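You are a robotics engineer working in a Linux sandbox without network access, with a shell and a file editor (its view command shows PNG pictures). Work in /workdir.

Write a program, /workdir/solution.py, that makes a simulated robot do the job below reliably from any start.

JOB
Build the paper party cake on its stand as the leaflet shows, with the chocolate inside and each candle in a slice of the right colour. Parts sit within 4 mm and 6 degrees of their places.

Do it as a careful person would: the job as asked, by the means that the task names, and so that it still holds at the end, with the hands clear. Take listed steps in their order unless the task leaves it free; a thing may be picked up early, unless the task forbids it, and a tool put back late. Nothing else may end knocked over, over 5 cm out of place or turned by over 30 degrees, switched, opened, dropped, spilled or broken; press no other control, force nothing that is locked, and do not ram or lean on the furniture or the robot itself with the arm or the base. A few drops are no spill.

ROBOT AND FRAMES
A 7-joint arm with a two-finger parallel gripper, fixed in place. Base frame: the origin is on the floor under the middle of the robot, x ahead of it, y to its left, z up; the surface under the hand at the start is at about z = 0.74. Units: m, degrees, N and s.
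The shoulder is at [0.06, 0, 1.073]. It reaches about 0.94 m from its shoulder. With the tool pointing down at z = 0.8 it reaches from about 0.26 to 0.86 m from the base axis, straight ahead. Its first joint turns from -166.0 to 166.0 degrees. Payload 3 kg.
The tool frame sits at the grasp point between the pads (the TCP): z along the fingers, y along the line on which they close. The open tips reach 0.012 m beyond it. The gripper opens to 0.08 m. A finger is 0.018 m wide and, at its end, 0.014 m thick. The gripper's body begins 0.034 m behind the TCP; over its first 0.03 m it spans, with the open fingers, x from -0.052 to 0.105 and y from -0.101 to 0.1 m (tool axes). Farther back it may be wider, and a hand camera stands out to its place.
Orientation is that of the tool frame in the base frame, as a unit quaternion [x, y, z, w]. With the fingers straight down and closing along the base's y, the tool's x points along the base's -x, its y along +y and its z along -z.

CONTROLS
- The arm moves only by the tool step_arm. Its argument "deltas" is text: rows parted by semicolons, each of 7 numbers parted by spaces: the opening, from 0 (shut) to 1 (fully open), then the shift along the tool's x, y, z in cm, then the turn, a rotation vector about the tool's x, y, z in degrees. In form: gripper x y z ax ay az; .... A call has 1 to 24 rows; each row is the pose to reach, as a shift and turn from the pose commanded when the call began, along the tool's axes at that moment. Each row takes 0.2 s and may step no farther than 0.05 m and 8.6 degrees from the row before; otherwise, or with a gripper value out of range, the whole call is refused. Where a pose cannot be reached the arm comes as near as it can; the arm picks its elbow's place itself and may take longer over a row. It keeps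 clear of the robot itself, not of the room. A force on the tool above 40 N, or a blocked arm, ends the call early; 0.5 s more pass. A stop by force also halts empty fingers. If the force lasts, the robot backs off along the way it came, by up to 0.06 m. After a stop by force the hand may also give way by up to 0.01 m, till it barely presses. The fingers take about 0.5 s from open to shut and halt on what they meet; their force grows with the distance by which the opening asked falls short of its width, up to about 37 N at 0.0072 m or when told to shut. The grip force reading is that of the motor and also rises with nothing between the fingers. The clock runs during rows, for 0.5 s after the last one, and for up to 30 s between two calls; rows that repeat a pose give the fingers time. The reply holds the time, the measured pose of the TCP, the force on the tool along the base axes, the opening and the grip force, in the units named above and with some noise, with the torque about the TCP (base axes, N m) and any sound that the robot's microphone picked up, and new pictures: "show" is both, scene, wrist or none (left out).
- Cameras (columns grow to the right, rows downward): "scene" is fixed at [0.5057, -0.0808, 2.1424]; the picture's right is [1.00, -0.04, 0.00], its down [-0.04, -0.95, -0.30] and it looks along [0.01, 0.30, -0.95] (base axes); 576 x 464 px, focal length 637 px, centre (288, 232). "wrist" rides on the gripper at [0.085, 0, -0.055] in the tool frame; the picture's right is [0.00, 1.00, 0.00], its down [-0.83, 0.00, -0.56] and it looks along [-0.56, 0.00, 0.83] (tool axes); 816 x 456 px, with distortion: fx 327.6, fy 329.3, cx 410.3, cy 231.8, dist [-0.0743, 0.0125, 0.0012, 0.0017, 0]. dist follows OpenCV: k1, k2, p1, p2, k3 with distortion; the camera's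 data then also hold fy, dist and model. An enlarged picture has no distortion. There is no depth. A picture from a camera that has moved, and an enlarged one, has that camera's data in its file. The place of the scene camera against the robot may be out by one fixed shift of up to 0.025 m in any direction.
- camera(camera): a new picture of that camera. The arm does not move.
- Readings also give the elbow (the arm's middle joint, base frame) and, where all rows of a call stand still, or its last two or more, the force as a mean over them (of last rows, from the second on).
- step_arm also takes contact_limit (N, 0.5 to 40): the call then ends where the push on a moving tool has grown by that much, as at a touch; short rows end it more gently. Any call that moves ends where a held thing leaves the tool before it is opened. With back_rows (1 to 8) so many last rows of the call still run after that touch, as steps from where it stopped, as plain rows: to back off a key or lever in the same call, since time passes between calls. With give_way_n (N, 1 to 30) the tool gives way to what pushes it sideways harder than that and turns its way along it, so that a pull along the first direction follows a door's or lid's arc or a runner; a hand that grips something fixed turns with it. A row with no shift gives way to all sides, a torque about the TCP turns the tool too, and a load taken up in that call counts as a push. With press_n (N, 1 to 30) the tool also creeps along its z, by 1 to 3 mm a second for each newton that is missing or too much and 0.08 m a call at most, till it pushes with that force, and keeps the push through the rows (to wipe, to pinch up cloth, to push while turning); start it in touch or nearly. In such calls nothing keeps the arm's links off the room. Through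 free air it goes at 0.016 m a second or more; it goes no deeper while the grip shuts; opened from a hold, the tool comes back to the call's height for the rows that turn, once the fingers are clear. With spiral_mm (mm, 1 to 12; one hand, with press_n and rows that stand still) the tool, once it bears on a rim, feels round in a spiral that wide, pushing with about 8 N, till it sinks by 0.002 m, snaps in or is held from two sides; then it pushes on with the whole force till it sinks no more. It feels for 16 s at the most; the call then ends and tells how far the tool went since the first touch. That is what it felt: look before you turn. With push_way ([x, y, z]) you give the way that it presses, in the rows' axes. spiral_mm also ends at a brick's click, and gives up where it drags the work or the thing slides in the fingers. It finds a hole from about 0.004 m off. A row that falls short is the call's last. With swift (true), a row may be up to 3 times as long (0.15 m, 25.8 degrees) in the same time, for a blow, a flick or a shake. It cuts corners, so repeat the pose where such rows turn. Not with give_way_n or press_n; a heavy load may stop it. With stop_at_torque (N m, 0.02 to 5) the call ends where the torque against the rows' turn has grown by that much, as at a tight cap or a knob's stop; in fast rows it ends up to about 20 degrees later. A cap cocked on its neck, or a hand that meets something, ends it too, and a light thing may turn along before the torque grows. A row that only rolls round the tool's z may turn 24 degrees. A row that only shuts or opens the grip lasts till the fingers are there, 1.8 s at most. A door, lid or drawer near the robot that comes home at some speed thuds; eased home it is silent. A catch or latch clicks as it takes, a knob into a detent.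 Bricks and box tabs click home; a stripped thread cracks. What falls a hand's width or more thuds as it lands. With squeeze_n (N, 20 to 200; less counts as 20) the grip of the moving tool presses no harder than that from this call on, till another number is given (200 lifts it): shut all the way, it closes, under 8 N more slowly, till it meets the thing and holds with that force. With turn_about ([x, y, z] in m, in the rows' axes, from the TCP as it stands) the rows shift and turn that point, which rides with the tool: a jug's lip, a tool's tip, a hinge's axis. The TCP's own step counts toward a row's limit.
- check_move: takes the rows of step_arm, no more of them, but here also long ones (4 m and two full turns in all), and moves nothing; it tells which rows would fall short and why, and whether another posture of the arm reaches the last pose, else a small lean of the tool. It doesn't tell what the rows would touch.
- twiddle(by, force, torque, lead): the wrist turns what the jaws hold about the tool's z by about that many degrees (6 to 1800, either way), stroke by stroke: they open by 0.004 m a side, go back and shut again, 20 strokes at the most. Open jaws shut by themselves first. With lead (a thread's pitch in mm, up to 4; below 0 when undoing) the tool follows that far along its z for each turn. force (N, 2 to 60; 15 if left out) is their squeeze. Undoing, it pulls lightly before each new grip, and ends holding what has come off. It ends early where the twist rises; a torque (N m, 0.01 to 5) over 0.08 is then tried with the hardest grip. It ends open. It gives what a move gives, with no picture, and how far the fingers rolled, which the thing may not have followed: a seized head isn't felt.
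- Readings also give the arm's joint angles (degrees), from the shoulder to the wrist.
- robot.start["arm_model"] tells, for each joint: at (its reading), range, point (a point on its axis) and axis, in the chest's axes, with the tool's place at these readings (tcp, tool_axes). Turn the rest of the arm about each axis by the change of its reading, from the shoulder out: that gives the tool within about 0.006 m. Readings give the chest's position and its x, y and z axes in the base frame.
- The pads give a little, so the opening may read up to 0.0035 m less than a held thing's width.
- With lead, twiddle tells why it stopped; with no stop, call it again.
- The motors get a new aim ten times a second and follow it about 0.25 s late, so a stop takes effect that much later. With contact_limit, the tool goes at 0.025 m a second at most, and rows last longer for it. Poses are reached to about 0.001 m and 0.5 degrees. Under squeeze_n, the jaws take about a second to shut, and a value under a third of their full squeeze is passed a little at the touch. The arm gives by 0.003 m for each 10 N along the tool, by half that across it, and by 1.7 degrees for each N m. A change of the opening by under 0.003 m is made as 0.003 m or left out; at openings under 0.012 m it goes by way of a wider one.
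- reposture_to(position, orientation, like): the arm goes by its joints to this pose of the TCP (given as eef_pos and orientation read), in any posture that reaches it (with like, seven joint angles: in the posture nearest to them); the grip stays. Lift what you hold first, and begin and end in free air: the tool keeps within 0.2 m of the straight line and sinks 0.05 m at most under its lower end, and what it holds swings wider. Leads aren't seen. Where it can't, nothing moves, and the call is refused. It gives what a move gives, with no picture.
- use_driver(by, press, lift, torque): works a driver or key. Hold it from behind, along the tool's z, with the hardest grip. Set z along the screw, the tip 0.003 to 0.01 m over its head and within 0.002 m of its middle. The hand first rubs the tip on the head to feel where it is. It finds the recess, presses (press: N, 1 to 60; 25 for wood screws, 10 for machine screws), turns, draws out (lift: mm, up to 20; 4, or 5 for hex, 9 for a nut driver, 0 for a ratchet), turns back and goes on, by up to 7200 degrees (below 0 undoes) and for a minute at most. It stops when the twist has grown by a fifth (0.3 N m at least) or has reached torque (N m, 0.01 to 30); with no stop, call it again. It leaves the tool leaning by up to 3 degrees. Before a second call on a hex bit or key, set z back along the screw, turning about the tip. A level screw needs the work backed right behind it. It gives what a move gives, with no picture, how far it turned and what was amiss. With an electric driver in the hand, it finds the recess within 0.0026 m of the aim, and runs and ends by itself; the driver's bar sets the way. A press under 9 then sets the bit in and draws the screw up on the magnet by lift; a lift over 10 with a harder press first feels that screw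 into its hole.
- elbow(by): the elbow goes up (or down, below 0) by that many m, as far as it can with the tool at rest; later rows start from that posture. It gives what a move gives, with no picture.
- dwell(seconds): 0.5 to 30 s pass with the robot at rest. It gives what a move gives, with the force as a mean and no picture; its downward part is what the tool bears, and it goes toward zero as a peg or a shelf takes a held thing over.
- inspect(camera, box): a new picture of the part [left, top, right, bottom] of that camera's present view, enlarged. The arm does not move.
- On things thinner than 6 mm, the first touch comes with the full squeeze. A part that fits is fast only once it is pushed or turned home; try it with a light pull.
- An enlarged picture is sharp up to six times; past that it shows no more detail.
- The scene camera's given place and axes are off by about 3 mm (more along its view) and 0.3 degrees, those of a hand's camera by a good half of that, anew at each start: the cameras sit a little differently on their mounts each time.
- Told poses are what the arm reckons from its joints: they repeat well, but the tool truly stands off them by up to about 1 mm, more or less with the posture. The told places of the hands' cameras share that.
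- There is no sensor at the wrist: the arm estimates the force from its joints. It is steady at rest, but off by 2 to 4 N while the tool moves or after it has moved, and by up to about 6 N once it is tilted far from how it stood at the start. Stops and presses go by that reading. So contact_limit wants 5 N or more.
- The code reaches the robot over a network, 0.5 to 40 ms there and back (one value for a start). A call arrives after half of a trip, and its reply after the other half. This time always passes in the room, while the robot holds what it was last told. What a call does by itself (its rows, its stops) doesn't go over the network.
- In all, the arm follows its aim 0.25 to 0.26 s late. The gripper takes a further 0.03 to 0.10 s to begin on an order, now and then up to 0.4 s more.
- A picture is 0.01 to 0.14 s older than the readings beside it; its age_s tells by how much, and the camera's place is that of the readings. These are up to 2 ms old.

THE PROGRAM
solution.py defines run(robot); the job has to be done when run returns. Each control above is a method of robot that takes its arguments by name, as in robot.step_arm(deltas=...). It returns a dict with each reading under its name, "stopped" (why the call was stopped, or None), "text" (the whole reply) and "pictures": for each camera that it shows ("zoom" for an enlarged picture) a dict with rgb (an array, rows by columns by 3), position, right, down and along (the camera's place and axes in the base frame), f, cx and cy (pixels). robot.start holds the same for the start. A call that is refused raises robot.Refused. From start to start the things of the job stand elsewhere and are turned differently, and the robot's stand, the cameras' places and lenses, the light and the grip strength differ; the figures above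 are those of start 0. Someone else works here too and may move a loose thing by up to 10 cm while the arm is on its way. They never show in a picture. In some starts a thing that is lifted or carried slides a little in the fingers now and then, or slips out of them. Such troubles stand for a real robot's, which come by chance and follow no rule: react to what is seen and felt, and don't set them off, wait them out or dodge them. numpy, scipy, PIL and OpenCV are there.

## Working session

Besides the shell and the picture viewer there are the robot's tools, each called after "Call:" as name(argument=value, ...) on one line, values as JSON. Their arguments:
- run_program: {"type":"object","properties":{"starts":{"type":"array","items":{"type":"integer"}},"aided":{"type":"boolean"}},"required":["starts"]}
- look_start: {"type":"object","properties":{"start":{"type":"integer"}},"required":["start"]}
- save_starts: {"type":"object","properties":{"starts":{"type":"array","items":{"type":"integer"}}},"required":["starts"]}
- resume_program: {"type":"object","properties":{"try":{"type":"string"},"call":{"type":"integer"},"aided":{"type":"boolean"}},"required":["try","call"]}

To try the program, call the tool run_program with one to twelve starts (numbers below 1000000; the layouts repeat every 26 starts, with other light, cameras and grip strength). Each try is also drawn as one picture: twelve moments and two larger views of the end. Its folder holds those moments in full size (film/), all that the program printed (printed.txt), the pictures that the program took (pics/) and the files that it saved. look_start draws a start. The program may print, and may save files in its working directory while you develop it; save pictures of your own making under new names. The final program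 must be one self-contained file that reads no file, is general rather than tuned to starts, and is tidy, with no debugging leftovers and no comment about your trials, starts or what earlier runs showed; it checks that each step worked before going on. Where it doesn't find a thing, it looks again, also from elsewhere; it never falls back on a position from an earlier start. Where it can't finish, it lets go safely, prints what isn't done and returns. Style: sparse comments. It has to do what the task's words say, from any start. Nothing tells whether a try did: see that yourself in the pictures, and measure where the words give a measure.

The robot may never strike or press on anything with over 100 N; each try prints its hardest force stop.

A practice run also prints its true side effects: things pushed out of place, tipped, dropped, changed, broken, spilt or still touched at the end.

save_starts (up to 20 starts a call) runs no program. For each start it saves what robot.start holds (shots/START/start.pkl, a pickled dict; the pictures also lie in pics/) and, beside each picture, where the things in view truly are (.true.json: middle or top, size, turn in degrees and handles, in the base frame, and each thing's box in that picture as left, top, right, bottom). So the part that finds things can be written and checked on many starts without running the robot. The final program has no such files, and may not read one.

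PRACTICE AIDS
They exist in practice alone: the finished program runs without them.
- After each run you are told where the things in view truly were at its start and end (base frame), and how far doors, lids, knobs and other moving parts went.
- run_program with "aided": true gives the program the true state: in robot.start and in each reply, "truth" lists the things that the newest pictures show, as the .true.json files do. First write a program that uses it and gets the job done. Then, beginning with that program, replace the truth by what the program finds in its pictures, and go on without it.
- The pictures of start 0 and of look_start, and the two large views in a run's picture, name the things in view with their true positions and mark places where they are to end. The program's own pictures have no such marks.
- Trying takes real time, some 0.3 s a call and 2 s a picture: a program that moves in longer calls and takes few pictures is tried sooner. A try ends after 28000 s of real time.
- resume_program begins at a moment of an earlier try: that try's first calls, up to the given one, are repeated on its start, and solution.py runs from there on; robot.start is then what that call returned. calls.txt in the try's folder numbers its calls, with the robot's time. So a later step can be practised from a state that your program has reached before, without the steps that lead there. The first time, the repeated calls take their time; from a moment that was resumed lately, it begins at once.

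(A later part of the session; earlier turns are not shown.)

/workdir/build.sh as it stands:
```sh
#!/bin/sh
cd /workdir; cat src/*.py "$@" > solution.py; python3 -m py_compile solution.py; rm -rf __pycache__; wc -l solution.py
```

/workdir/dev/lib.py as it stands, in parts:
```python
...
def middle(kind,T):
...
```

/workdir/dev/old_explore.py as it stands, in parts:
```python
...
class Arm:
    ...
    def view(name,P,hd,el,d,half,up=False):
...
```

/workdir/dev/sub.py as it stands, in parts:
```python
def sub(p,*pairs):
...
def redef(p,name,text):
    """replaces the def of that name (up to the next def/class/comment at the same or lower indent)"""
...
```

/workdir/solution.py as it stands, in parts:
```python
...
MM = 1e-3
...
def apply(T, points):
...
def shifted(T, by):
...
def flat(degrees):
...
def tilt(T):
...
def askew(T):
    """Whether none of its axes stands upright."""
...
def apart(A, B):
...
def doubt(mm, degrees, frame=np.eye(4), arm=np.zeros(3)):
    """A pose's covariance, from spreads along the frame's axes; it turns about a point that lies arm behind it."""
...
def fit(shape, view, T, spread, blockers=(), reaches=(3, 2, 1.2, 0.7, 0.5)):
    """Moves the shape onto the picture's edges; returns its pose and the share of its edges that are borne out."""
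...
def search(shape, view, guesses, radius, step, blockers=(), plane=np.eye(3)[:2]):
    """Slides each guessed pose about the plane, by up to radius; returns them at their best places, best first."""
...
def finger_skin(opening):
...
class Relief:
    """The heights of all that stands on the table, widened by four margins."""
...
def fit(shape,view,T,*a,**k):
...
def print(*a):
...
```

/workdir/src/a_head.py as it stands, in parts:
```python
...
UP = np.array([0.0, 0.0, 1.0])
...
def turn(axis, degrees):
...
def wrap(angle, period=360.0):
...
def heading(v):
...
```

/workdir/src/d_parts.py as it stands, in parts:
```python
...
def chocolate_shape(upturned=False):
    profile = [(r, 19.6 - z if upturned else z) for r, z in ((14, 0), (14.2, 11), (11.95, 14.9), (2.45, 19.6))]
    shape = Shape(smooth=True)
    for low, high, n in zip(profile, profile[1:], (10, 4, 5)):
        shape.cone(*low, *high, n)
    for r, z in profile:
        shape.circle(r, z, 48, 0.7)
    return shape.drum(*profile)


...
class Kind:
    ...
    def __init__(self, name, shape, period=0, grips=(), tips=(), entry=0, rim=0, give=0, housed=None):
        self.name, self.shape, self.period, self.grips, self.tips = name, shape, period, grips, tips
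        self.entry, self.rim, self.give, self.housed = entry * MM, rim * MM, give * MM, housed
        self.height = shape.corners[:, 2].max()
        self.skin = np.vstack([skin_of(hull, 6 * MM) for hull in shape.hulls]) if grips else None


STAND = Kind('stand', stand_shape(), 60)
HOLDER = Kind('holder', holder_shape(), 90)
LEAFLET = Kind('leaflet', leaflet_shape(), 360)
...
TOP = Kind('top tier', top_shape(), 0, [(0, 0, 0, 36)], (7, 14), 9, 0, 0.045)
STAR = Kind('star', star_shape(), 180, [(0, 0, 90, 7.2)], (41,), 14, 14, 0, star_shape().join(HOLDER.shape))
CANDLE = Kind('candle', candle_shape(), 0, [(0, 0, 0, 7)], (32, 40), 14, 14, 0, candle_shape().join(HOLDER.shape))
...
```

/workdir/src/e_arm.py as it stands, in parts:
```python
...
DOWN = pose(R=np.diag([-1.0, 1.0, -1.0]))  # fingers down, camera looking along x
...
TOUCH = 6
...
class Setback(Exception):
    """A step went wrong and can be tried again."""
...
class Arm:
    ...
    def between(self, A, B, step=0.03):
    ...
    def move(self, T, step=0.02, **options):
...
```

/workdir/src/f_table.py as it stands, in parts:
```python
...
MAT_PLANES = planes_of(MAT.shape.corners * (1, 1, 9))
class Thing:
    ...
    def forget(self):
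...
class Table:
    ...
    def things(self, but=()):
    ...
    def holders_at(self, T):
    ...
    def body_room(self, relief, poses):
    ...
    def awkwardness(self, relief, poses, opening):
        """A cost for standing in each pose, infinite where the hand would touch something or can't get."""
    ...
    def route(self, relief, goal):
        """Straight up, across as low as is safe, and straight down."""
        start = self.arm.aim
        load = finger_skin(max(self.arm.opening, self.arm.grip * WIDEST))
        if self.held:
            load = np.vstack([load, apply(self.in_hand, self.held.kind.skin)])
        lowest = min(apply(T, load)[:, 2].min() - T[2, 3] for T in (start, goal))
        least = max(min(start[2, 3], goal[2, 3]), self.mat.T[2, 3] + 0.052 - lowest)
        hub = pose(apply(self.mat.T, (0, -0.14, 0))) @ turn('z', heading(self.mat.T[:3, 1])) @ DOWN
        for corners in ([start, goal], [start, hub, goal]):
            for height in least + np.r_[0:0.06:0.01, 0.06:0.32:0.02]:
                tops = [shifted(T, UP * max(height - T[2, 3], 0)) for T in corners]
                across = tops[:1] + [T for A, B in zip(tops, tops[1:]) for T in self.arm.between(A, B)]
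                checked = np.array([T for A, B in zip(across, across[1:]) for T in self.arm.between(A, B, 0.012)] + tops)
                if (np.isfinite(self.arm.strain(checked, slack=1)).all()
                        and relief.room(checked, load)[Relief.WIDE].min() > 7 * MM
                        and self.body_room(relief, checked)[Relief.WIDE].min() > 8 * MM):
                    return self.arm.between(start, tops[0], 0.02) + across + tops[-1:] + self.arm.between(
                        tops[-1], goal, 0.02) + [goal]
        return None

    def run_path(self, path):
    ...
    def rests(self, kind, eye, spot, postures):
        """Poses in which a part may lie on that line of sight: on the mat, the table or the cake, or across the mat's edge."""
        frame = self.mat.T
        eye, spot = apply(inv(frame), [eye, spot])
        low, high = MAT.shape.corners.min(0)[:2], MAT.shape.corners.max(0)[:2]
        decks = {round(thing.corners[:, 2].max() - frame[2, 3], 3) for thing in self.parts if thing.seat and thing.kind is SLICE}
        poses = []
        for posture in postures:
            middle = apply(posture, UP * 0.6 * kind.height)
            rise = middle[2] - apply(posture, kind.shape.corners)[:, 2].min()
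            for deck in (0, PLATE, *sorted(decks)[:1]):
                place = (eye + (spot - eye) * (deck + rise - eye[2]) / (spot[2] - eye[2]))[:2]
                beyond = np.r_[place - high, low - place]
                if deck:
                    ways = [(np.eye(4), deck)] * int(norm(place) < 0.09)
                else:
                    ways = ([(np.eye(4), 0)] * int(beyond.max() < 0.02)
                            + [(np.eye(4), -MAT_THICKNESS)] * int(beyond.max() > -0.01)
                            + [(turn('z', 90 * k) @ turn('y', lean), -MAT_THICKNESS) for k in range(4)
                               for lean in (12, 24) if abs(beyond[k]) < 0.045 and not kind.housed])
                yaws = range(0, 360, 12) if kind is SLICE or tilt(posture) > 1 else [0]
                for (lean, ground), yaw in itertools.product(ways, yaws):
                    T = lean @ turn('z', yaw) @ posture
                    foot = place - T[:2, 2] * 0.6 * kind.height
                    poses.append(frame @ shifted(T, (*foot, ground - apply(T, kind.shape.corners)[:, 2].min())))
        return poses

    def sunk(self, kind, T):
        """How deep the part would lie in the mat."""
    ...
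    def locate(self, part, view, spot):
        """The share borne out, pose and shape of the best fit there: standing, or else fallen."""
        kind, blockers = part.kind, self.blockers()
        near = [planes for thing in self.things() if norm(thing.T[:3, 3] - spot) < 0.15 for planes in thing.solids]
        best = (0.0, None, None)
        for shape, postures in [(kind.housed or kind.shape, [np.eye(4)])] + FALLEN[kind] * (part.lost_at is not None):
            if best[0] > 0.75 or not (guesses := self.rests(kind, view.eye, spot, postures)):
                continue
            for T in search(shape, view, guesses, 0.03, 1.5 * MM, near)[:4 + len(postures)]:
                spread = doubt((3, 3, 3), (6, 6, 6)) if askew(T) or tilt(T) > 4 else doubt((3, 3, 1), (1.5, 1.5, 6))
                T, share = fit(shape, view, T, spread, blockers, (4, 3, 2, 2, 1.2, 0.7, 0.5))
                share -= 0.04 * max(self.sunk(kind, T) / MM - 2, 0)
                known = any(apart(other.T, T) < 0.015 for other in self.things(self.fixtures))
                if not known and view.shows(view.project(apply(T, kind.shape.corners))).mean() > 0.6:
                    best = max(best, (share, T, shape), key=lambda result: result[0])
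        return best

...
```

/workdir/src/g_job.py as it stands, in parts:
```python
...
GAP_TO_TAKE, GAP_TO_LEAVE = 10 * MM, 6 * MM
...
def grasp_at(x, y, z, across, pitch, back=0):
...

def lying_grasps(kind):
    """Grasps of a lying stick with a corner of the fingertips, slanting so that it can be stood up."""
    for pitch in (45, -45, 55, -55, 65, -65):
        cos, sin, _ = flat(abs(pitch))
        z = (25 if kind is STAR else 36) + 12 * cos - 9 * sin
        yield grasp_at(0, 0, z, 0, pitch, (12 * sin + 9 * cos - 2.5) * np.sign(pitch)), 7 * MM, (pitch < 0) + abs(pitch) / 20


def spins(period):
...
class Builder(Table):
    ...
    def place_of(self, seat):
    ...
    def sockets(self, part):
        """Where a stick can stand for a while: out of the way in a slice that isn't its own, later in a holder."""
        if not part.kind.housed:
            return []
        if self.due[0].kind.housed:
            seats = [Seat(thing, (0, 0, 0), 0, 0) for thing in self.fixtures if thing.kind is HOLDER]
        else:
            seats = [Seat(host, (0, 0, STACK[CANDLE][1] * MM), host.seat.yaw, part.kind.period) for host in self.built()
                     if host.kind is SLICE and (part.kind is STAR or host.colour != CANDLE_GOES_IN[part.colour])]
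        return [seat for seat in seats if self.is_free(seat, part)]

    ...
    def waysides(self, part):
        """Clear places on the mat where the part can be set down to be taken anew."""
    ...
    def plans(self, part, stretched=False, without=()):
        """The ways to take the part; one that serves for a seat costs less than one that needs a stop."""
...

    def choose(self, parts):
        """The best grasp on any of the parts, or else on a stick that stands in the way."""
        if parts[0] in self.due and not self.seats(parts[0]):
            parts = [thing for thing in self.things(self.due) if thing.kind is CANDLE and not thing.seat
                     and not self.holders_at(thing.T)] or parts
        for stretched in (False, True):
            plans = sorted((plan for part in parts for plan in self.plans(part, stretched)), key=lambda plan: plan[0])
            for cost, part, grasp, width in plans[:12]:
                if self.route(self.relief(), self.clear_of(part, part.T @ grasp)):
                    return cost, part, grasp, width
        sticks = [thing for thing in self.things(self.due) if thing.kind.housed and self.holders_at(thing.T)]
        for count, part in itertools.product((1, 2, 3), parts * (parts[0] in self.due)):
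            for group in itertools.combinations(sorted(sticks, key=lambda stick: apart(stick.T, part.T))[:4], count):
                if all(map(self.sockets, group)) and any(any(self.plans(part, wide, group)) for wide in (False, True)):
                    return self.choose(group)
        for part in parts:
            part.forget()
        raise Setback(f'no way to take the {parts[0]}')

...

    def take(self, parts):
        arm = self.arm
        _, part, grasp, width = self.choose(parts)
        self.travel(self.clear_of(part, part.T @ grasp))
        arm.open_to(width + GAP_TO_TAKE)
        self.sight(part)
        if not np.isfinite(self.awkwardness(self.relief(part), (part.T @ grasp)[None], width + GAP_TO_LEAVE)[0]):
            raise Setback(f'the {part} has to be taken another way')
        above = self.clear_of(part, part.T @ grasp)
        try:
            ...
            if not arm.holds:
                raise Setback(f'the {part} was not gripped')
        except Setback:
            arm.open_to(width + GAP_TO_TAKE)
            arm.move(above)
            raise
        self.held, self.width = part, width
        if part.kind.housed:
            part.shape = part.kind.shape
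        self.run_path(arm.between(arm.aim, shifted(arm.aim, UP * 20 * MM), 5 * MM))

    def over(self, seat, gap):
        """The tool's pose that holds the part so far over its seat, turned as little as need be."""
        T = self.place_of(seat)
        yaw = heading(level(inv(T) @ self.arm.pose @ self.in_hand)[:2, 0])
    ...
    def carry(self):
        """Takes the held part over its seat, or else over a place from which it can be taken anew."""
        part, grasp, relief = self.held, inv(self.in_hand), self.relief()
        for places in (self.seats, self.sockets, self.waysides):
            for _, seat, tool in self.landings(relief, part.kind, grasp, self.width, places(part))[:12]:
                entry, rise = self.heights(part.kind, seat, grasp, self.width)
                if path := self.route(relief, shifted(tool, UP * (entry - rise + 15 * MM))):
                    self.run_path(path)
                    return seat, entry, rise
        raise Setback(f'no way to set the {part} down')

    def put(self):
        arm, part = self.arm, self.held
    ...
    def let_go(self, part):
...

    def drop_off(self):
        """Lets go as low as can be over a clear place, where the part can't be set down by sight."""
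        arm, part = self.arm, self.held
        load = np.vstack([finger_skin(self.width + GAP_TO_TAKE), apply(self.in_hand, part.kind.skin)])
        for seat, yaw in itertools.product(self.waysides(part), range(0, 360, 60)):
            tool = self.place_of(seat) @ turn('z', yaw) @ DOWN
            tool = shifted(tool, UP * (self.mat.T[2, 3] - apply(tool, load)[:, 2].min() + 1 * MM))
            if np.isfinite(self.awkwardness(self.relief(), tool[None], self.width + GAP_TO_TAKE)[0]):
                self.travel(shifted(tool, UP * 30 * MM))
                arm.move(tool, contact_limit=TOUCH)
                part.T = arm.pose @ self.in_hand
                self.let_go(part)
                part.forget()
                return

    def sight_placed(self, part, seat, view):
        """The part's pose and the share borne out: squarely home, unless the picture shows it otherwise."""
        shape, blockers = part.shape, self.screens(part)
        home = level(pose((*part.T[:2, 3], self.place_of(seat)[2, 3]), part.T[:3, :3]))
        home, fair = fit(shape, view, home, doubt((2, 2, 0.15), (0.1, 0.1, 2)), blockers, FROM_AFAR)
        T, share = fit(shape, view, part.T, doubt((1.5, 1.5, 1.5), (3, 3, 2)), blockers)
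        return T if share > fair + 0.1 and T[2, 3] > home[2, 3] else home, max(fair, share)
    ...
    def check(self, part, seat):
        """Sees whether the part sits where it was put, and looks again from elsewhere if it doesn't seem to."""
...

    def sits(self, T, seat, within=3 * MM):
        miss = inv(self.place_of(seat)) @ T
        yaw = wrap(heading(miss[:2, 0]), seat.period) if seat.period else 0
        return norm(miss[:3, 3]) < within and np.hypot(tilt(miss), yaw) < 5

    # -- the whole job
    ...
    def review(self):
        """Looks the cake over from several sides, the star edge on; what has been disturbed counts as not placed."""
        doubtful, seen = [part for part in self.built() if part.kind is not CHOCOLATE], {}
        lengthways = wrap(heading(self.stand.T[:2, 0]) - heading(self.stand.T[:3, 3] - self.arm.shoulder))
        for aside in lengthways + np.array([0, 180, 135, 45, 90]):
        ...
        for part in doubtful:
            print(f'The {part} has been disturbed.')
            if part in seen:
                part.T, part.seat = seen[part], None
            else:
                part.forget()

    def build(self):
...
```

```bash
cd /workdir && cat runs/025_start17/printed.txt | head -20; grep -n -B12 -A6 "slipped" runs/025_start17/notes.txt | cut -c1-200 | head -50; for r in 033_start54 033_start55 033_start56; do grep -h -B2 -A2 "left the tool" runs/$r/notes.txt | cut -c1-190; done
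```

```text
[114] Trying again: the move was stopped: stopped in row 4: the held thing left the tool; the commanded pose is now the measured one.
[157] Trying again: the move was stopped: stopped in row 2: the held thing left the tool; the commanded pose is now the measured one.
[158] Trying again: the move was stopped: stopped in row 4: the held thing left the tool; the commanded pose is now the measured one.
[159] Trying again: the move was stopped: stopped in row 2: the held thing left the tool; the commanded pose is now the measured one.
[160] Trying again: the move was stopped: stopped in row 6: the held thing left the tool; the commanded pose is now the measured one.
[161] Trying again: the move was stopped: stopped in row 2: the held thing left the tool; the commanded pose is now the measured one.
[199] Trying again: the gold chocolate has to be taken another way.
[199] Trying again: no way to take the gold chocolate.
[199] Trying again: no way to take the gold chocolate.
[199] Trying again: no way to take the gold chocolate.
[199] Trying again: no way to take the gold chocolate.
[199] Trying again: no way to take the gold chocolate.
[199] Stopped: no way to take the gold chocolate.
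calls 199 cpu 18 clock 254.6
[67] step 6 stop: None F [ 1.3  0.4 -0.6] z 0.7825 open 61.1 
[68]  sight [-0.  -0.1 -0.1] [-0. -0.  0.] [0.97]
[71] step None stop: stopped in row 2: the held thing left the tool; the commanded pose is now the measured one F [ 1.5  0.7 -0.1] z 0.7826 open 51.2 
[72]  pinch None tries 1 51.2/3.1N
[76]  held [0.1 0.5 0.1] [-0.9  0.3 -0.4] [0.93, 0.93] open 51.2/2.5
--
[128] step 6 stop: None F [-0.3  1.2 -1.6] z 0.7808 open 61.1 
[129]  sight [-0.  -0.1 -0.2] [ 0.  -0.  -0.1] [0.94]
[132] step None stop: stopped in row 2: the held thing left the tool; the commanded pose is now the measured one F [-0.2  1.  -2.2] z 0.7810 open 51.2 
[133]  pinch None tries 1 51.2/3.1N
[137]  held [-0.   0.9  0.1] [-0.   0.  -0.5] [0.79, '..', 0.79] open 51.2/3.3
[132] step 6 stop: None F [ 0.4 -0.3  0.2] z 0.7800 open 60.9 
[133]  sight [ 0.1 -0.2 -0.1] [0. 0. 0.] [0.88]
[136] step None stop: stopped in row 2: the held thing left the tool; the commanded pose is now the measured one F [ 0.7  0.  -0.6] z 0.7801 open 51.0 
[137]  pinch None tries 1 51.0/2.8N
[140]  held [-0.  -0.7  0.1] [ 0.4  0.2 -0.4] [0.86, 0.86] open 51.0/2.5
--
[246] step 6 stop: None F [-1.4  0.5  0.8] z 0.7703 open 67.7 
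[247]  sight [0.1 0.  0. ] [ 0.1 -0.2  0. ] [0.95]
[256] step None stop: stopped in row 2: the held thing left the tool; the commanded pose is now the measured one F [-1.4  0.5  0.7] z 0.7703 open 57.1 
[257]  pinch None tries 3 57.1/2.5N
[260]  held [-0.  -0.3 -0. ] [0.1 0.1 0.1] [0.92, 0.92] open 57.1/2.8
[47] step 6 stop: None F [-1.1  0.  -0.5] z 0.7801 open 60.8 
[48]  sight [ 0.2 -0.1 -0.3] [-0.  -0.1 -0.1] [0.92]
[51] step None stop: stopped in row 2: the held thing left the tool; the commanded pose is now the measured one F [-1.   0.9  0.1] z 0.7802 open 50.7 
[52]  pinch None tries 1 50.7/3.5N
[56]  held [-0.2  0.5  0.1] [-0.   0.1 -0.3] [0.85, 0.85] open 50.7/3.4
--
[68] step 6 stop: None F [-1.2  2.   0.6] z 0.7823 open 61.7 
[69]  sight [-0.2 -0.  -0. ] [-0. -0.  0.] [0.92]
[72] step None stop: stopped in row 2: the held thing left the tool; the commanded pose is now the measured one F [-1.3  2.1  0.6] z 0.7824 open 50.7 
[73]  pinch None tries 1 50.7/2.8N
[76]  held [-0.2 -0.3  0.2] [ 0.2 -0.   0.1] [0.9, 0.9] open 50.7/2.9
```

```bash
cd /workdir && cp -r src /tmp/src_033 && python3 - <<'E'
import sys; sys.path.insert(0,'dev')
from sub import *
sub('d_parts.py',("((14, 0), (14.2, 11), (11.95, 14.9), (2.45, 19.6))","((13.85, 0), (14.05, 11), (11.75, 14.75), (2.4, 19.4))"),("19.6 - z if upturned","19.4 - z if upturned"))
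redef('f_table.py','sunk','''
    def settled(self, kind, T, eye, ground):
        """The pose on the same line of sight in which the part touches the ground and isn't sunk in the mat."""
        way = (eye - T[:3, 3]) / (eye - T[:3, 3])[2]
        T = shifted(T, way * (ground - kind.bottom(T)))
        points = apply(inv(self.mat.T) @ T, kind.shape.corners)
        return shifted(T, way * np.clip(-(points @ MAT_PLANES[:, :3].T + MAT_PLANES[:, 3]).max(1), 0, None).max())
''')
sub('f_table.py',('''            for T in search(shape, view, guesses, 0.03, 1.5 * MM, near)[:4 + len(postures)]:
                spread = doubt((3, 3, 3), (6, 6, 6)) if askew(T) or tilt(T) > 4 else doubt((3, 3, 1), (1.5, 1.5, 6))
                T, share = fit(shape, view, T, spread, blockers, (4, 3, 2, 2, 1.2, 0.7, 0.5))
                share -= 0.04 * max(self.sunk(kind, T) / MM - 2, 0)
''','''            for guess in search(shape, view, guesses, 0.03, 1.5 * MM, near)[:4 + len(postures)]:
                spread = doubt((3, 3, 3), (6, 6, 6)) if tilt(guess) > 4 else doubt((3, 3, 1), (1.5, 1.5, 6))
                fitted, share = fit(shape, view, guess, spread, blockers, (4, 3, 2, 2, 1.2, 0.7, 0.5))
                T = self.settled(kind, fitted, view.eye, kind.bottom(guess))
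                share -= 0.02 * max(apart(T, fitted) / MM - 3, 0)
'''),
("ground - apply(T, kind.shape.corners)[:, 2].min())))","ground - kind.bottom(T))))"),
("rise = middle[2] - apply(posture, kind.shape.corners)[:, 2].min()","rise = middle[2] - kind.bottom(posture)"),
('''        for corners in ([start, goal], [start, hub, goal]):
''','''        for corners, margin in itertools.product(([start, goal], [start, hub, goal]), (Relief.AMPLE, Relief.WIDE)):
'''),
("self.body_room(relief, checked)[Relief.WIDE].min() > 8 * MM","self.body_room(relief, checked)[margin].min() > 10 * MM"))
sub('d_parts.py',('''for hull in shape.hulls]) if grips else None
''','''for hull in shape.hulls]) if grips else None

    def bottom(self, T):
        return apply(T, self.shape.corners)[:, 2].min()
'''))
redef('g_job.py','lying_grasps','''
def lying_grasps(kind):
    """Grasps of a lying stick with a corner of the fingertips. Only the slanting ones can stand it up."""
    for pitch, z in itertools.product((45, -45, 55, -55, 65, -65, 0, 20, -20), (25,) if kind is STAR else (36, 22)):
        cos, sin, _ = flat(abs(pitch))
        lowest = grasp_at(0, 2, z, 0, 90 + pitch)
        yield grasp, 7 * MM, (pitch < 0) + abs(pitch) / 20
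''') if 0 else None
E
sed -n 26,33p src/g_job.py; python3 - <<'E'
exec(open('/workdir/solution.py').read().split('import pickle')[0])
np.set_printoptions(precision=1,suppress=True)
for g,w,c in lying_grasps(CANDLE):
    P=apply(g,finger_skin(w))/MM
    print(g[:3,3]/MM,'z axis',g[:3,2].round(2),'y range',P[:,1].min().round(1),P[:,1].max().round(1),'tip',P[np.abs(P[:,1]).argmin()], P[P[:,1].argmin()],P[P[:,1].argmax()])
E
```

```text
        for back, skew in shifts:
            grasp = grasp_at(x, y, tip + np.abs(flat(pitch)[:2]) @ (12, 9), across + flip + skew, pitch, back * np.sign(pitch))
            yield grasp, width * MM, cost + back / 3 + abs(skew) / 4


def lying_grasps(kind):
    """Grasps of a lying stick with a corner of the fingertips, slanting so that it can be stood up."""
    for pitch in (45, -45, 55, -55, 65, -65):
[  0.  -12.3  38.1] z axis [-0.   0.7 -0.7] y range -44.2 2.5 tip [11.9 -0.  38.5] [-29.5 -44.2  54.4] [ 7.7  2.5 36. ]
[-0.  12.3 38.1] z axis [ 0.  -0.7 -0.7] y range -2.5 44.2 tip [-11.9   0.   38.5] [-11.9  -2.5  36. ] [13.5 44.2 54.4]
[  0.  -12.5  35.5] z axis [-0.   0.8 -0.6] y range -46.7 2.5 tip [-17.5   0.2  35.6] [-29.5 -46.7  46. ] [ 7.7  2.5 36. ]
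[-0.  12.5 35.5] z axis [ 0.  -0.8 -0.6] y range -2.5 46.7 tip [17.5 -0.2 35.6] [-7.7 -2.5 36. ] [13.5 46.7 46. ]
[  0.  -12.2  32.9] z axis [-0.   0.9 -0.4] y range -47.6 2.5 tip [-13.3   0.2  31.1] [-13.5 -47.6  37.3] [ 3.5  2.5 36. ]
[-0.  12.2 32.9] z axis [ 0.  -0.9 -0.4] y range -2.5 47.6 tip [ 6.3 -0.2 31.1] [-11.9  -2.5  36. ] [13.5 47.6 37.3]
```

```bash
cd /workdir && python3 - <<'E'
import sys; sys.path.insert(0,'dev')
from sub import *
redef('g_job.py','lying_grasps','''
def lying_grasps(kind):
    """Grasps of a lying stick with a corner of the fingertips; those that slant toward its foot can stand it up."""
    for pitch, side in itertools.product((45, 55, 65, 90, 110, 130), (1, -1)):
        cos, sin, _ = flat(pitch)
        z, back = (25 if kind is STAR else 36) + 12 * cos - 9 * sin, 12 * sin + 9 * abs(cos) - 2.5
        yield grasp_at(0, 0, z, 0, pitch * side, back * side), 7 * MM, (side < 0) + pitch / 20
''')
sub('g_job.py',
('''        if self.due[0].kind.housed:
''','''        if part in self.due or self.due[0].kind is CANDLE:
'''),
('''        sticks = [thing for thing in self.things(self.due) if thing.kind.housed and self.holders_at(thing.T)]
        for count, part in itertools.product((1, 2, 3), parts * (parts[0] in self.due)):
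            for group in itertools.combinations(sorted(sticks, key=lambda stick: apart(stick.T, part.T))[:4], count):
                if all(map(self.sockets, group)) and any(any(self.plans(part, wide, group)) for wide in (False, True)):
                    return self.choose(group)
''','''        for part in parts * (parts[0] in self.due):
            if sticks := self.in_the_way(part):
                return self.choose(sticks)
'''),
('''    def choose(self, parts):
''','''    def in_the_way(self, part):
        """The sticks that have to leave their holders before the part can be taken."""
        sticks = [thing for thing in self.things(self.due) if self.sockets(thing) and self.holders_at(thing.T)]

        def enough(group):
            return any(any(self.plans(part, stretched, group)) for stretched in (False, True))

        if not enough(sticks):
            return []
        for stick in sorted(sticks, key=lambda stick: -apart(stick.T, part.T)):
            if enough(rest := [other for other in sticks if other is not stick]):
                sticks = rest
        return sticks

    def choose(self, parts):
'''),
('''        for places in (self.seats, self.sockets, self.waysides):
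''','''        for places in (self.seats, self.sockets if part.kind.housed else self.waysides):
'''),
('''                    return seat, entry, rise
        raise Setback(f'no way to set the {part} down')
''','''                    return seat, entry, rise
        self.drop_off()
        raise Setback(f'the {part} has to be taken anew')
'''))
redef('g_job.py','drop_off','''
    def drop_off(self):
        """Lets go as low as can be over a clear place, turned so that the part is easy to take again."""
        arm, part, relief = self.arm, self.held, self.relief()
        load = np.vstack([finger_skin(self.width + GAP_TO_TAKE), apply(self.in_hand, part.kind.skin)])
        options = []
        for seat, yaw in itertools.product(self.waysides(part)[:3], range(0, 360, 60)):
            tool = self.place_of(seat) @ turn('z', yaw) @ DOWN
            tool = shifted(tool, UP * (self.mat.T[2, 3] - apply(tool, load)[:, 2].min() + 1 * MM))
            if np.isfinite(self.awkwardness(relief, tool[None], self.width + GAP_TO_TAKE)[0]):
                part.T = tool @ self.in_hand
                options.append((min([99] + [plan[0] for plan in self.plans(part)]), tool))
        for _, tool in sorted(options, key=lambda option: option[0]):
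            if path := self.route(relief, shifted(tool, UP * 30 * MM)):
                self.run_path(path)
                arm.move(tool, contact_limit=TOUCH)
                part.T = arm.pose @ self.in_hand
                self.let_go(part)
                return part.forget()
        raise Setback(f'no way to set the {part} down')
''')
E
cat /tmp/plan.py
```

```text
exec(open('/workdir/dev/lib.py').read())
class R0:
    def __init__(s,st): s.start=st
def world(k):
    d=rundir(k); W=pickle.load(open(d+'/world.pkl','rb')); b=Builder(Arm(R0(start(k))))
    th=W['things']; n=len(b.parts)
    b.stand.T,b.mat.T,b.leaflet.T=[t[2] for t in th[:3]]
    b.fixtures+= [Thing(KINDS[a],c,T) for a,c,T in th[3:-n]]
    for p,t in zip(b.parts,th[-n:]): p.T=t[2]
    return b
def simulate(b):
    out=[]
    for kind,colour,count in STEPS:
        for _ in range(count+4):
            b.due=[p for p in b.parts if (p.kind,p.colour)==(kind,colour)]; todo=[p for p in b.due if not p.seat and p.T is not None]
            if not todo: break
            try:
                c,p,g,w=b.choose(todo); b.held=p; rel=b.relief()
                for n,places in enumerate((b.seats,b.sockets,b.waysides)):
                    c2,seat,tool=(b.landings(rel,p.kind,g,w,places(p))+[(0,None,None)])[0]
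                    if seat: break
                b.held=None
                if c>7 or n or (kind is CANDLE and 0): out.append(f"{p.kind.name[:2]}{c:.0f}/{c2:.0f}p{np.degrees(np.arcsin(g[2,0])):.0f}"+('s' if w>0.06 else '')+['','>sock','>mat'][n])
                p.T=tool@inv(g); p.T[2,3]=b.place_of(seat)[2,3]
                if n==0: p.seat=seat
            except Setback as e:
                out.append(kind.name[:2]+'NONE'); p=todo[0]; p.T=np.eye(4); p.seat=b.seats(p)[0]; p.T=b.place_of(p.seat)
    return out
if __name__=='__main__':
  for k in map(int,sys.argv[1:]):
    t0=time.time(); print(k,*simulate(world(k)),'%.0fs'%(time.time()-t0),flush=True)
```

```bash
cd /workdir && python3 - <<'E'
import sys; sys.path.insert(0,'dev')
from sub import *
sub('g_job.py',
("    def take(self, parts):\n","    def grip(self, parts):\n"),
('''            part.shape = part.kind.shape
        self.run_path(arm.between(arm.aim, shifted(arm.aim, UP * 20 * MM), 5 * MM))
''','''            part.shape = part.kind.shape

    def take(self, parts):
        self.grip(parts)
        self.run_path(self.arm.between(self.arm.aim, shifted(self.arm.aim, UP * 20 * MM), 5 * MM))
'''),
('''    def sits(self, T, seat, within=3 * MM):
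        miss = inv(self.place_of(seat)) @ T
        yaw = wrap(heading(miss[:2, 0]), seat.period) if seat.period else 0
        return norm(miss[:3, 3]) < within and np.hypot(tilt(miss), yaw) < 5
''','''    def yaw_in(self, T, seat):
        return wrap(heading((inv(self.place_of(seat)) @ T)[:2, 0]), seat.period) if seat.period else 0

    def sits(self, T, seat, within=3 * MM):
        return apart(T, self.place_of(seat)) < within and tilt(T) < 5 and abs(self.yaw_in(T, seat)) < 3.5

    def straighten(self, part, seat):
        """Turns a stick back without drawing it from its hole."""
        self.due = [part]
        self.grip([part])
        part.T = part.T @ turn('z', -self.yaw_in(part.T, seat))
        self.arm.move(part.T @ inv(self.in_hand))
        self.let_go(part)
        self.check(part, seat)
'''),
('''            if part in seen:
                part.T, part.seat = seen[part], None
            else:
                part.forget()
''','''            if part not in seen:
                part.forget()
                continue
            seat, part.T, part.seat = part.seat, seen[part], None
            if part.kind is STAR and apart(part.T, self.place_of(seat)) < 4 * MM:
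                with contextlib.suppress(Setback):
                    self.straighten(part, seat)
'''))
E
grep -h "SITS  stand" runs/03[03]*/notes.txt | awk '{for(i=1;i<=NF;i++) if($i=="yaw") print ($(i+1)<0?-$(i+1):$(i+1))}' | sort -n | tail -5; ./build.sh dev/job_run.py; cat dev/lib.py | head -20; export OMP_NUM_THREADS=1; nproc; (python3 /tmp/plan.py 4 5 6 & python3 /tmp/plan.py 19 21 25 & python3 /tmp/plan.py 11 17 0 & wait)
```

```text
1.0
1.1
1.3
1.3
1.5
1684 solution.py
import sys,pickle,json,glob,time,os
os.environ.setdefault('OMP_NUM_THREADS','1')
for f in sorted(glob.glob('/workdir/src/*.py')): exec(compile(open(f).read(),f,'exec'))
np.set_printoptions(precision=3,suppress=True,linewidth=200)
def V(f,fix=np.eye(4)):
    if f.endswith('.pkl'):
        r=pickle.load(open(f,'rb')); return View(list(r['pictures'].values())[0])
    p=json.load(open(f[:-4]+'.json')); p['rgb']=cv2.imread(f)[...,::-1]; return View(p)
def start(k): return pickle.load(open(f'/workdir/shots/{k}/start.pkl','rb'))
def truth(k): return json.load(open(f'/workdir/shots/{k}/pics/000_scene.true.json'))['things']
def draw(view,items,blockers=(),im=None,r=20):
    im=view.rgb.copy() if im is None else im
    for shape,T in items:
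        e=find_edges(view,shape,T,0.6*MM,blockers)
        if e is None: continue
        for p,t,o in zip(view.project(apply(T,e['local'])),e['trust'],e['offset']):
            cv2.circle(im,(int(p[0]*16),int(p[1]*16)),r,(0,0,255) if t>0.3 and abs(o)<max(1.2,.3*MM*e['scale']) else (255,0,0),-1,cv2.LINE_AA,4)
    return im
def sheet(ims,name,cols=2,flip=True,scale=1,labels=None):
    H=max(i.shape[0] for i in ims);W=max(i.shape[1] for i in ims)
1
19 sl47/0p50s>mat ch13/0p30 to8/0p-20 ca7/2p-30 ca10/9p10 ca8/4p-30 ca12/11p-10 12s
11 sl7/5p20 st1/0p10>sock to12/0p40 ca7/2p-30 ca10/9p10 ca8/4p-30 ca9/7p-20 12s
4 sl11/3p-30s sl35/1p0s>mat to7/0p-20 ca8/3p-30 ca10/9p10 ca8/4p-30 12s
17 ch9/0p-10 ca8/3p-30 ca10/9p10 ca8/4p-30 11s
21 sl11/1p10 sl50/0p60>mat st0/0p0>sock to9/0p60 ca7/2p-30 ca10/9p10 ca8/4p-30 ca12/11p-10 11s
5 sl36/15p-50 ch17/0p20 ca7/2p-30 ca10/9p10 ca8/4p-30 ca11/10p-10 11s
0 ch12/0p-40 ca8/3p-30 ca10/9p10 ca8/4p-30 12s
6 ca7/2p-30 ca10/9p10 ca8/4p-30 12s
25 ca1/0p10>sock ch18/0p10 to8/0p-20 ca9/0p10>sock ca10/9p10 ca8/4p-30 ca12/11p-10 13s
```

```bash
cd /workdir && sed -i "s/^SEED=0; DROP=.*/SEED=0; DROP=('star','candle')/" dev/drops.py && cat > dev/twist.py <<'E'
_over=Builder.over; _tw=[0]; _sits=Builder.sits; _rev=Builder.review
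def _o(s,seat,gap):
    if s.held.kind is STAR and seat.host.kind is TOP and not _tw[0]: seat=seat._replace(yaw=7)
    return _over(s,seat,gap)
def _s(s,T,seat,*a):
    if seat.host.kind is TOP and not _tw[0]: seat=seat._replace(yaw=7)
    return _sits(s,T,seat,*a)
def _r(s): _tw[0]=1; return _rev(s)
Builder.over=_o; Builder.sits=_s; Builder.review=_r
E
cat dev/job_run.py dev/drops.py dev/twist.py > /tmp/both.py; ./build.sh /tmp/both.py
```

```text
1715 solution.py
```

Call:
run_program(starts=[6,7,2,8,12,13])

```text
start 6: the program ran to its end; ended at 523 s after 375 calls; force stops 0; side effects: none; picture: runs/034_start6/film.png
truly, at the start (base frame, m): cake slice box middle [0.491, 0.58, 0.759], turned -35.0 degrees; paper candle middle [0.728, 0.198, 0.782], turned -45.0 degrees; cake slice box middle [0.399, 0.413, 0.768], turned -45.0 degrees; paper candle middle [0.76, 0.166, 0.782], turned -45.0 degrees; cake slice box middle [0.294, 0.435, 0.768], turned 129.0 degrees; paper candle middle [0.721, 0.127, 0.782], turned -45.0 degrees; cake slice box middle [0.524, 0.055, 0.768], turned 160.0 degrees; paper candle middle [0.792, 0.134, 0.782], turned -45.0 degrees; cake slice box middle [0.362, 0.238, 0.768], turned -23.0 degrees; paper candle middle [0.689, 0.159, 0.782], turned -45.0 degrees; cake slice box middle [0.43, 0.497, 0.768], turned 67.0 degrees; paper candle middle [0.753, 0.095, 0.782], turned -45.0 degrees; round tier box middle [0.669, 0.091, 0.771], turned -144.0 degrees; foil-wrapped chocolate middle [0.911, 0.058, 0.758], turned -8.0 degrees; round tier lid middle [0.654, -0.011, 0.761], turned 63.0 degrees; small top tier middle [0.834, -0.018, 0.761], turned 152.0 degrees
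truly, at the end (base frame, m): paper candle middle [0.728, 0.198, 0.782], turned -45.0 degrees; cake slice box middle [0.623, 0.298, 0.804], turned 135.0 degrees; paper candle middle [0.76, 0.166, 0.782], turned -45.0 degrees; cake slice box middle [0.636, 0.248, 0.804], turned 75.0 degrees; paper candle middle [0.721, 0.127, 0.782], turned -45.0 degrees; cake slice box middle [0.539, 0.275, 0.804], turned -105.0 degrees; paper candle middle [0.792, 0.134, 0.782], turned -45.0 degrees; cake slice box middle [0.551, 0.226, 0.804], turned -45.0 degrees; paper candle middle [0.689, 0.159, 0.782], turned -45.0 degrees; cake slice box middle [0.6, 0.212, 0.804], turned 15.0 degrees; paper candle middle [0.753, 0.095, 0.782], turned -45.0 degrees; round tier box middle [0.587, 0.262, 0.835], turned -133.0 degrees; round tier lid middle [0.588, 0.261, 0.863], turned 87.0 degrees; small top tier middle [0.588, 0.261, 0.878], turned -64.0 degrees; star topper middle [0.393, 0.359, 0.753], turned -76.0 degrees; cake stand middle [0.587, 0.262, 0.77], turned -45.0 degrees
[305] DROP gold star [210.  -6.  87.]
[306] Trying again: the part slipped out of the fingers.
[332] Trying again: the gold star is not seen in the fingers.
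[338] Trying again: the gold star is not seen in the fingers.
[351] Trying again: the gold star has to be taken another way.
[351] Trying again: no way to take the gold star.
[358] Trying again: the gold star has to be taken another way.
[370] Trying again: the move was stopped (fell short).
[370] Stopped: the move was stopped (fell short).
calls 375 cpu 36 clock 523.1

start 7: the program ran to its end; ended at 602 s after 429 calls; force stops 7, the hardest at 47 N; side effects: none; picture: runs/034_start7/film.png
truly, at the start (base frame, m): cake slice box middle [0.487, 0.445, 0.768], turned -45.0 degrees; paper candle middle [0.693, 0.233, 0.782], turned -45.0 degrees; cake slice box middle [0.268, 0.437, 0.768], turned 84.0 degrees; paper candle middle [0.725, 0.202, 0.782], turned -45.0 degrees; cake slice box middle [0.333, 0.524, 0.768], turned 175.0 degrees; paper candle middle [0.686, 0.163, 0.782], turned -45.0 degrees; cake slice box middle [0.427, 0.384, 0.768], turned -45.0 degrees; paper candle middle [0.757, 0.17, 0.782], turned -45.0 degrees; cake slice box middle [0.238, 0.34, 0.768], turned 135.0 degrees; paper candle middle [0.654, 0.194, 0.782], turned -45.0 degrees; cake slice box middle [0.524, 0.589, 0.759], turned -11.0 degrees; paper candle middle [0.718, 0.131, 0.782], turned -45.0 degrees; round tier box middle [0.384, 0.248, 0.771], turned 56.0 degrees; foil-wrapped chocolate middle [0.826, 0.119, 0.758], turned -164.0 degrees; round tier lid middle [0.733, -0.006, 0.761], turned -129.0 degrees; small top tier middle [0.645, -0.059, 0.761], turned -78.0 degrees
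truly, at the end (base frame, m): cake slice box middle [0.515, 0.26, 0.804], turned -45.0 degrees; paper candle middle [0.604, 0.283, 0.842], turned -141.0 degrees; cake slice box middle [0.565, 0.248, 0.804], turned 15.0 degrees; paper candle middle [0.725, 0.202, 0.782], turned -45.0 degrees; cake slice box middle [0.539, 0.346, 0.804], turned -165.0 degrees; paper candle middle [0.686, 0.163, 0.782], turned -85.0 degrees; cake slice box middle [0.588, 0.333, 0.804], turned 135.0 degrees; paper candle middle [0.757, 0.17, 0.782], turned -45.0 degrees; cake slice box middle [0.601, 0.284, 0.804], turned 75.0 degrees; paper candle middle [0.513, 0.258, 0.842], turned -69.0 degrees; cake slice box middle [0.502, 0.311, 0.804], turned -105.0 degrees; paper candle middle [0.718, 0.131, 0.782], turned -45.0 degrees; round tier box middle [0.552, 0.298, 0.835], turned 104.0 degrees; round tier lid middle [0.552, 0.298, 0.863], turned -105.0 degrees; small top tier middle [0.552, 0.299, 0.878], turned -44.0 degrees; star topper middle [0.552, 0.297, 0.91], turned -35.0 degrees
[107] Trying again: the brown slice is not where it was.
[287] DROP gold star [315. -10.  52.]
[288] Trying again: the part slipped out of the fingers.
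[328] DROP blue candle [191.  -0. 134.]
[329] Trying again: the part slipped out of the fingers.
[379] Trying again: the blue candle is not where it was.
[388] Trying again: the blue candle is not where it was.
[397] Trying again: the blue candle is not where it was.
[404] Trying again: the blue candle is not where it was.
[413] Trying again: the blue candle is not where it was.
[422] Trying again: the blue candle is not where it was.
[429] Trying again: the blue candle is not where it was.
[429] Stopped: the blue candle is not where it was.
calls 429 cpu 38 clock 602.1

start 2: the program ran to its end; ended at 502 s after 368 calls; force stops 0; side effects: none; picture: runs/034_start2/film.png
truly, at the start (base frame, m): cake slice box middle [0.011, 0.718, 0.759], turned -150.0 degrees; paper candle middle [0.425, 0.605, 0.782], turned 0.0 degrees; cake slice box middle [0.04, 0.524, 0.768], turned 0.0 degrees; paper candle middle [0.47, 0.605, 0.782], turned 0.0 degrees; cake slice box middle [-0.059, 0.407, 0.768], turned -31.0 degrees; paper candle middle [0.47, 0.55, 0.782], turned 0.0 degrees; cake slice box middle [0.13, 0.524, 0.768], turned 0.0 degrees; paper candle middle [0.515, 0.605, 0.782], turned 0.0 degrees; cake slice box middle [0.062, 0.411, 0.768], turned -71.0 degrees; paper candle middle [0.425, 0.55, 0.782], turned 0.0 degrees; cake slice box middle [0.04, 0.609, 0.768], turned 0.0 degrees; paper candle middle [0.515, 0.55, 0.782], turned 0.0 degrees; round tier box middle [0.424, 0.396, 0.771], turned 117.0 degrees; foil-wrapped chocolate middle [0.614, 0.621, 0.758], turned -174.0 degrees; round tier lid middle [0.681, 0.454, 0.758], turned 20.0 degrees; small top tier middle [0.602, 0.377, 0.761], turned 142.0 degrees
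truly, at the end (base frame, m): cake slice box middle [0.324, 0.575, 0.804], turned 120.0 degrees; paper candle middle [0.425, 0.605, 0.782], turned 0.0 degrees; cake slice box middle [0.28, 0.6, 0.804], turned -180.0 degrees; paper candle middle [0.47, 0.605, 0.782], turned 0.0 degrees; cake slice box middle [0.236, 0.576, 0.804], turned -120.0 degrees; paper candle middle [0.47, 0.55, 0.782], turned 0.0 degrees; cake slice box middle [0.324, 0.525, 0.804], turned 60.0 degrees; paper candle middle [0.256, 0.597, 0.827], turned 70.0 degrees; cake slice box middle [0.281, 0.5, 0.804], turned 0.0 degrees; paper candle middle [0.425, 0.55, 0.782], turned 0.0 degrees; cake slice box middle [0.236, 0.525, 0.804], turned -60.0 degrees; paper candle middle [0.515, 0.55, 0.782], turned 0.0 degrees; round tier box middle [0.28, 0.55, 0.835], turned 148.0 degrees; round tier lid middle [0.28, 0.549, 0.863], turned -16.0 degrees; small top tier middle [0.281, 0.549, 0.878], turned 178.0 degrees; star topper middle [0.181, 0.632, 0.753], turned -116.0 degrees
[155] Trying again: the brown slice is not where it was.
[301] DROP gold star [304. -11.  66.]
[302] Trying again: the part slipped out of the fingers.
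[317] DROP yellow candle [  9.  33. 132.]
[318] Trying again: the part slipped out of the fingers.
[347] Trying again: the gold star is not where it was put.
[360] Trying again: the gold star has to be taken another way.
[360] Trying again: no way to take the gold star.
[368] Trying again: the gold star has to be taken another way.
[368] Trying again: no way to take the gold star.
[368] Stopped: no way to take the gold star.
calls 368 cpu 33 clock 501.7

start 8: the program ran to its end; ended at 797 s after 593 calls; force stops 0; side effects: none; picture: runs/034_start8/film.png
truly, at the start (base frame, m): cake slice box middle [0.487, 0.586, 0.768], turned -45.0 degrees; paper candle middle [0.693, 0.375, 0.782], turned -45.0 degrees; cake slice box middle [0.363, 0.59, 0.768], turned -45.0 degrees; paper candle middle [0.725, 0.343, 0.782], turned -45.0 degrees; cake slice box middle [0.286, 0.729, 0.768], turned 168.0 degrees; paper candle middle [0.686, 0.304, 0.782], turned -45.0 degrees; cake slice box middle [0.406, 0.33, 0.768], turned 148.0 degrees; paper candle middle [0.757, 0.311, 0.782], turned -45.0 degrees; cake slice box middle [0.298, 0.506, 0.768], turned -78.0 degrees; paper candle middle [0.654, 0.336, 0.782], turned -45.0 degrees; cake slice box middle [0.423, 0.65, 0.768], turned -45.0 degrees; paper candle middle [0.718, 0.272, 0.782], turned -45.0 degrees; round tier box middle [0.551, 0.228, 0.771], turned -119.0 degrees; foil-wrapped chocolate middle [0.853, 0.25, 0.758], turned 133.0 degrees; round tier lid middle [0.711, 0.051, 0.761], turned 78.0 degrees; small top tier middle [0.817, 0.293, 0.761], turned 67.0 degrees
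truly, at the end (base frame, m): cake slice box middle [0.539, 0.488, 0.804], turned -165.0 degrees; cake slice box middle [0.564, 0.389, 0.804], turned 15.0 degrees; cake slice box middle [0.6, 0.426, 0.804], turned 75.0 degrees; paper candle middle [0.686, 0.304, 0.782], turned -45.0 degrees; cake slice box middle [0.587, 0.474, 0.804], turned 135.0 degrees; paper candle middle [0.757, 0.311, 0.782], turned -45.0 degrees; cake slice box middle [0.516, 0.403, 0.804], turned -45.0 degrees; paper candle middle [0.654, 0.336, 0.782], turned -45.0 degrees; cake slice box middle [0.503, 0.452, 0.804], turned -105.0 degrees; paper candle middle [0.718, 0.272, 0.782], turned -45.0 degrees; round tier box middle [0.552, 0.439, 0.835], turned -96.0 degrees; round tier lid middle [0.552, 0.439, 0.863], turned 114.0 degrees; small top tier middle [0.552, 0.439, 0.878], turned -34.0 degrees; star topper middle [0.635, 0.368, 0.761], turned -31.0 degrees; cake stand middle [0.552, 0.438, 0.77], turned -45.0 degrees; cake project board middle [0.516, 0.403, 0.751], turned -45.0 degrees
[98] Trying again: the part slipped out of the fingers.
[134] Trying again: the part slipped out of the fingers.
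[170] Trying again: the part slipped out of the fingers.
[325] DROP gold star [ 78.  -2. 130.]
[326] Trying again: the part slipped out of the fingers.
[362] Trying again: no way to take the gold star.
[389] Trying again: no way to take the gold star.
[440] Trying again: the gold star was not found.
[490] Trying again: the gold star was not found.
[541] Trying again: the gold star was not found.
[593] Trying again: the gold star was not found.
[593] Stopped: the gold star was not found.
calls 593 cpu 143 clock 792.7

start 12: the program ran to its end; ended at 652 s after 480 calls; force stops 0; side effects: none; picture: runs/034_start12/film.png
truly, at the start (base frame, m): cake slice box middle [0.487, 0.515, 0.768], turned -45.0 degrees; paper candle middle [0.693, 0.304, 0.782], turned -45.0 degrees; cake slice box middle [0.3, 0.49, 0.768], turned 148.0 degrees; paper candle middle [0.725, 0.272, 0.782], turned -45.0 degrees; cake slice box middle [0.377, 0.72, 0.766], turned -12.0 degrees; paper candle middle [0.686, 0.233, 0.782], turned -45.0 degrees; cake slice box middle [0.427, 0.455, 0.768], turned -45.0 degrees; paper candle middle [0.757, 0.24, 0.782], turned -45.0 degrees; cake slice box middle [0.407, 0.265, 0.768], turned 20.0 degrees; paper candle middle [0.654, 0.265, 0.782], turned -45.0 degrees; cake slice box middle [0.423, 0.579, 0.768], turned -45.0 degrees; paper candle middle [0.718, 0.202, 0.782], turned -45.0 degrees; round tier box middle [0.762, 0.315, 0.771], turned -78.0 degrees; foil-wrapped chocolate middle [0.782, 0.201, 0.758], turned 51.0 degrees; round tier lid middle [0.725, 0.083, 0.761], turned -89.0 degrees; small top tier middle [0.684, 0.001, 0.761], turned 174.0 degrees
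truly, at the end (base frame, m): cake slice box middle [0.539, 0.416, 0.804], turned -165.0 degrees; paper candle middle [0.604, 0.354, 0.842], turned -107.0 degrees; cake slice box middle [0.565, 0.319, 0.804], turned 15.0 degrees; paper candle middle [0.5, 0.382, 0.842], turned 15.0 degrees; cake slice box middle [0.516, 0.331, 0.804], turned -45.0 degrees; paper candle middle [0.513, 0.329, 0.842], turned -69.0 degrees; cake slice box middle [0.589, 0.404, 0.804], turned 135.0 degrees; paper candle middle [0.566, 0.315, 0.842], turned -165.0 degrees; cake slice box middle [0.601, 0.355, 0.804], turned 75.0 degrees; paper candle middle [0.539, 0.42, 0.842], turned 100.0 degrees; cake slice box middle [0.503, 0.381, 0.804], turned -105.0 degrees; paper candle middle [0.592, 0.406, 0.842], turned 69.0 degrees; round tier box middle [0.553, 0.369, 0.835], turned -54.0 degrees; round tier lid middle [0.553, 0.368, 0.863], turned -78.0 degrees; small top tier middle [0.553, 0.368, 0.878], turned -151.0 degrees; star topper middle [0.553, 0.369, 0.909], turned -44.0 degrees
[116] Trying again: the brown slice is not where it was.
[279] DROP gold star [289.  -8.  61.]
[280] Trying again: the part slipped out of the fingers.
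[320] DROP blue candle [189.  -0.  72.]
[321] Trying again: the part slipped out of the fingers.
[469] The gold star has been disturbed.
calls 480 cpu 48 clock 652.3

start 13: the program ran to its end; ended at 755 s after 518 calls; force stops 0; side effects: none; picture: runs/034_start13/film.png
truly, at the start (base frame, m): cake slice box middle [0.487, 0.515, 0.768], turned -45.0 degrees; paper candle middle [0.693, 0.304, 0.782], turned -45.0 degrees; cake slice box middle [0.363, 0.519, 0.768], turned -45.0 degrees; paper candle middle [0.725, 0.272, 0.782], turned -45.0 degrees; cake slice box middle [0.344, 0.7, 0.768], turned -48.0 degrees; paper candle middle [0.686, 0.233, 0.782], turned -45.0 degrees; cake slice box middle [0.427, 0.455, 0.768], turned -45.0 degrees; paper candle middle [0.757, 0.24, 0.782], turned -45.0 degrees; cake slice box middle [0.334, 0.456, 0.768], turned 133.0 degrees; paper candle middle [0.654, 0.265, 0.782], turned -45.0 degrees; cake slice box middle [0.423, 0.579, 0.768], turned -45.0 degrees; paper candle middle [0.718, 0.202, 0.782], turned -45.0 degrees; round tier box middle [0.346, 0.337, 0.771], turned -33.0 degrees; foil-wrapped chocolate middle [0.775, 0.214, 0.758], turned 134.0 degrees; round tier lid middle [0.724, 0.054, 0.761], turned 136.0 degrees; small top tier middle [0.577, 0.076, 0.761], turned -145.0 degrees
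truly, at the end (base frame, m): cake slice box middle [0.515, 0.332, 0.804], turned -45.0 degrees; paper candle middle [0.538, 0.42, 0.842], turned 85.0 degrees; cake slice box middle [0.503, 0.381, 0.804], turned -105.0 degrees; paper candle middle [0.725, 0.272, 0.782], turned -45.0 degrees; cake slice box middle [0.539, 0.417, 0.804], turned -165.0 degrees; paper candle middle [0.609, 0.376, 0.827], turned -115.0 degrees; cake slice box middle [0.587, 0.404, 0.804], turned 135.0 degrees; paper candle middle [0.757, 0.24, 0.782], turned -45.0 degrees; cake slice box middle [0.6, 0.355, 0.804], turned 75.0 degrees; paper candle middle [0.603, 0.354, 0.842], turned -69.0 degrees; cake slice box middle [0.566, 0.319, 0.804], turned 15.0 degrees; paper candle middle [0.718, 0.202, 0.782], turned -45.0 degrees; round tier box middle [0.552, 0.368, 0.835], turned -44.0 degrees; round tier lid middle [0.552, 0.368, 0.863], turned 166.0 degrees; small top tier middle [0.551, 0.368, 0.878], turned -78.0 degrees; star topper middle [0.55, 0.367, 0.91], turned -38.0 degrees
[280] DROP gold star [290. -11.  61.]
[281] Trying again: the part slipped out of the fingers.
[323] DROP blue candle [ -5.  21. 172.]
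[324] Trying again: the part slipped out of the fingers.
[364] Trying again: the blue candle is not where it was.
[437] Trying again: the blue candle was not found.
[469] Trying again: the blue candle is not where it was.
[497] Trying again: no way to take the blue candle.
[509] Trying again: no way to take the blue candle.
[512] Trying again: no way to take the blue candle.
[515] Trying again: no way to take the blue candle.
[518] Trying again: no way to take the blue candle.
[518] Stopped: no way to take the blue candle.
calls 518 cpu 67 clock 754.4
```

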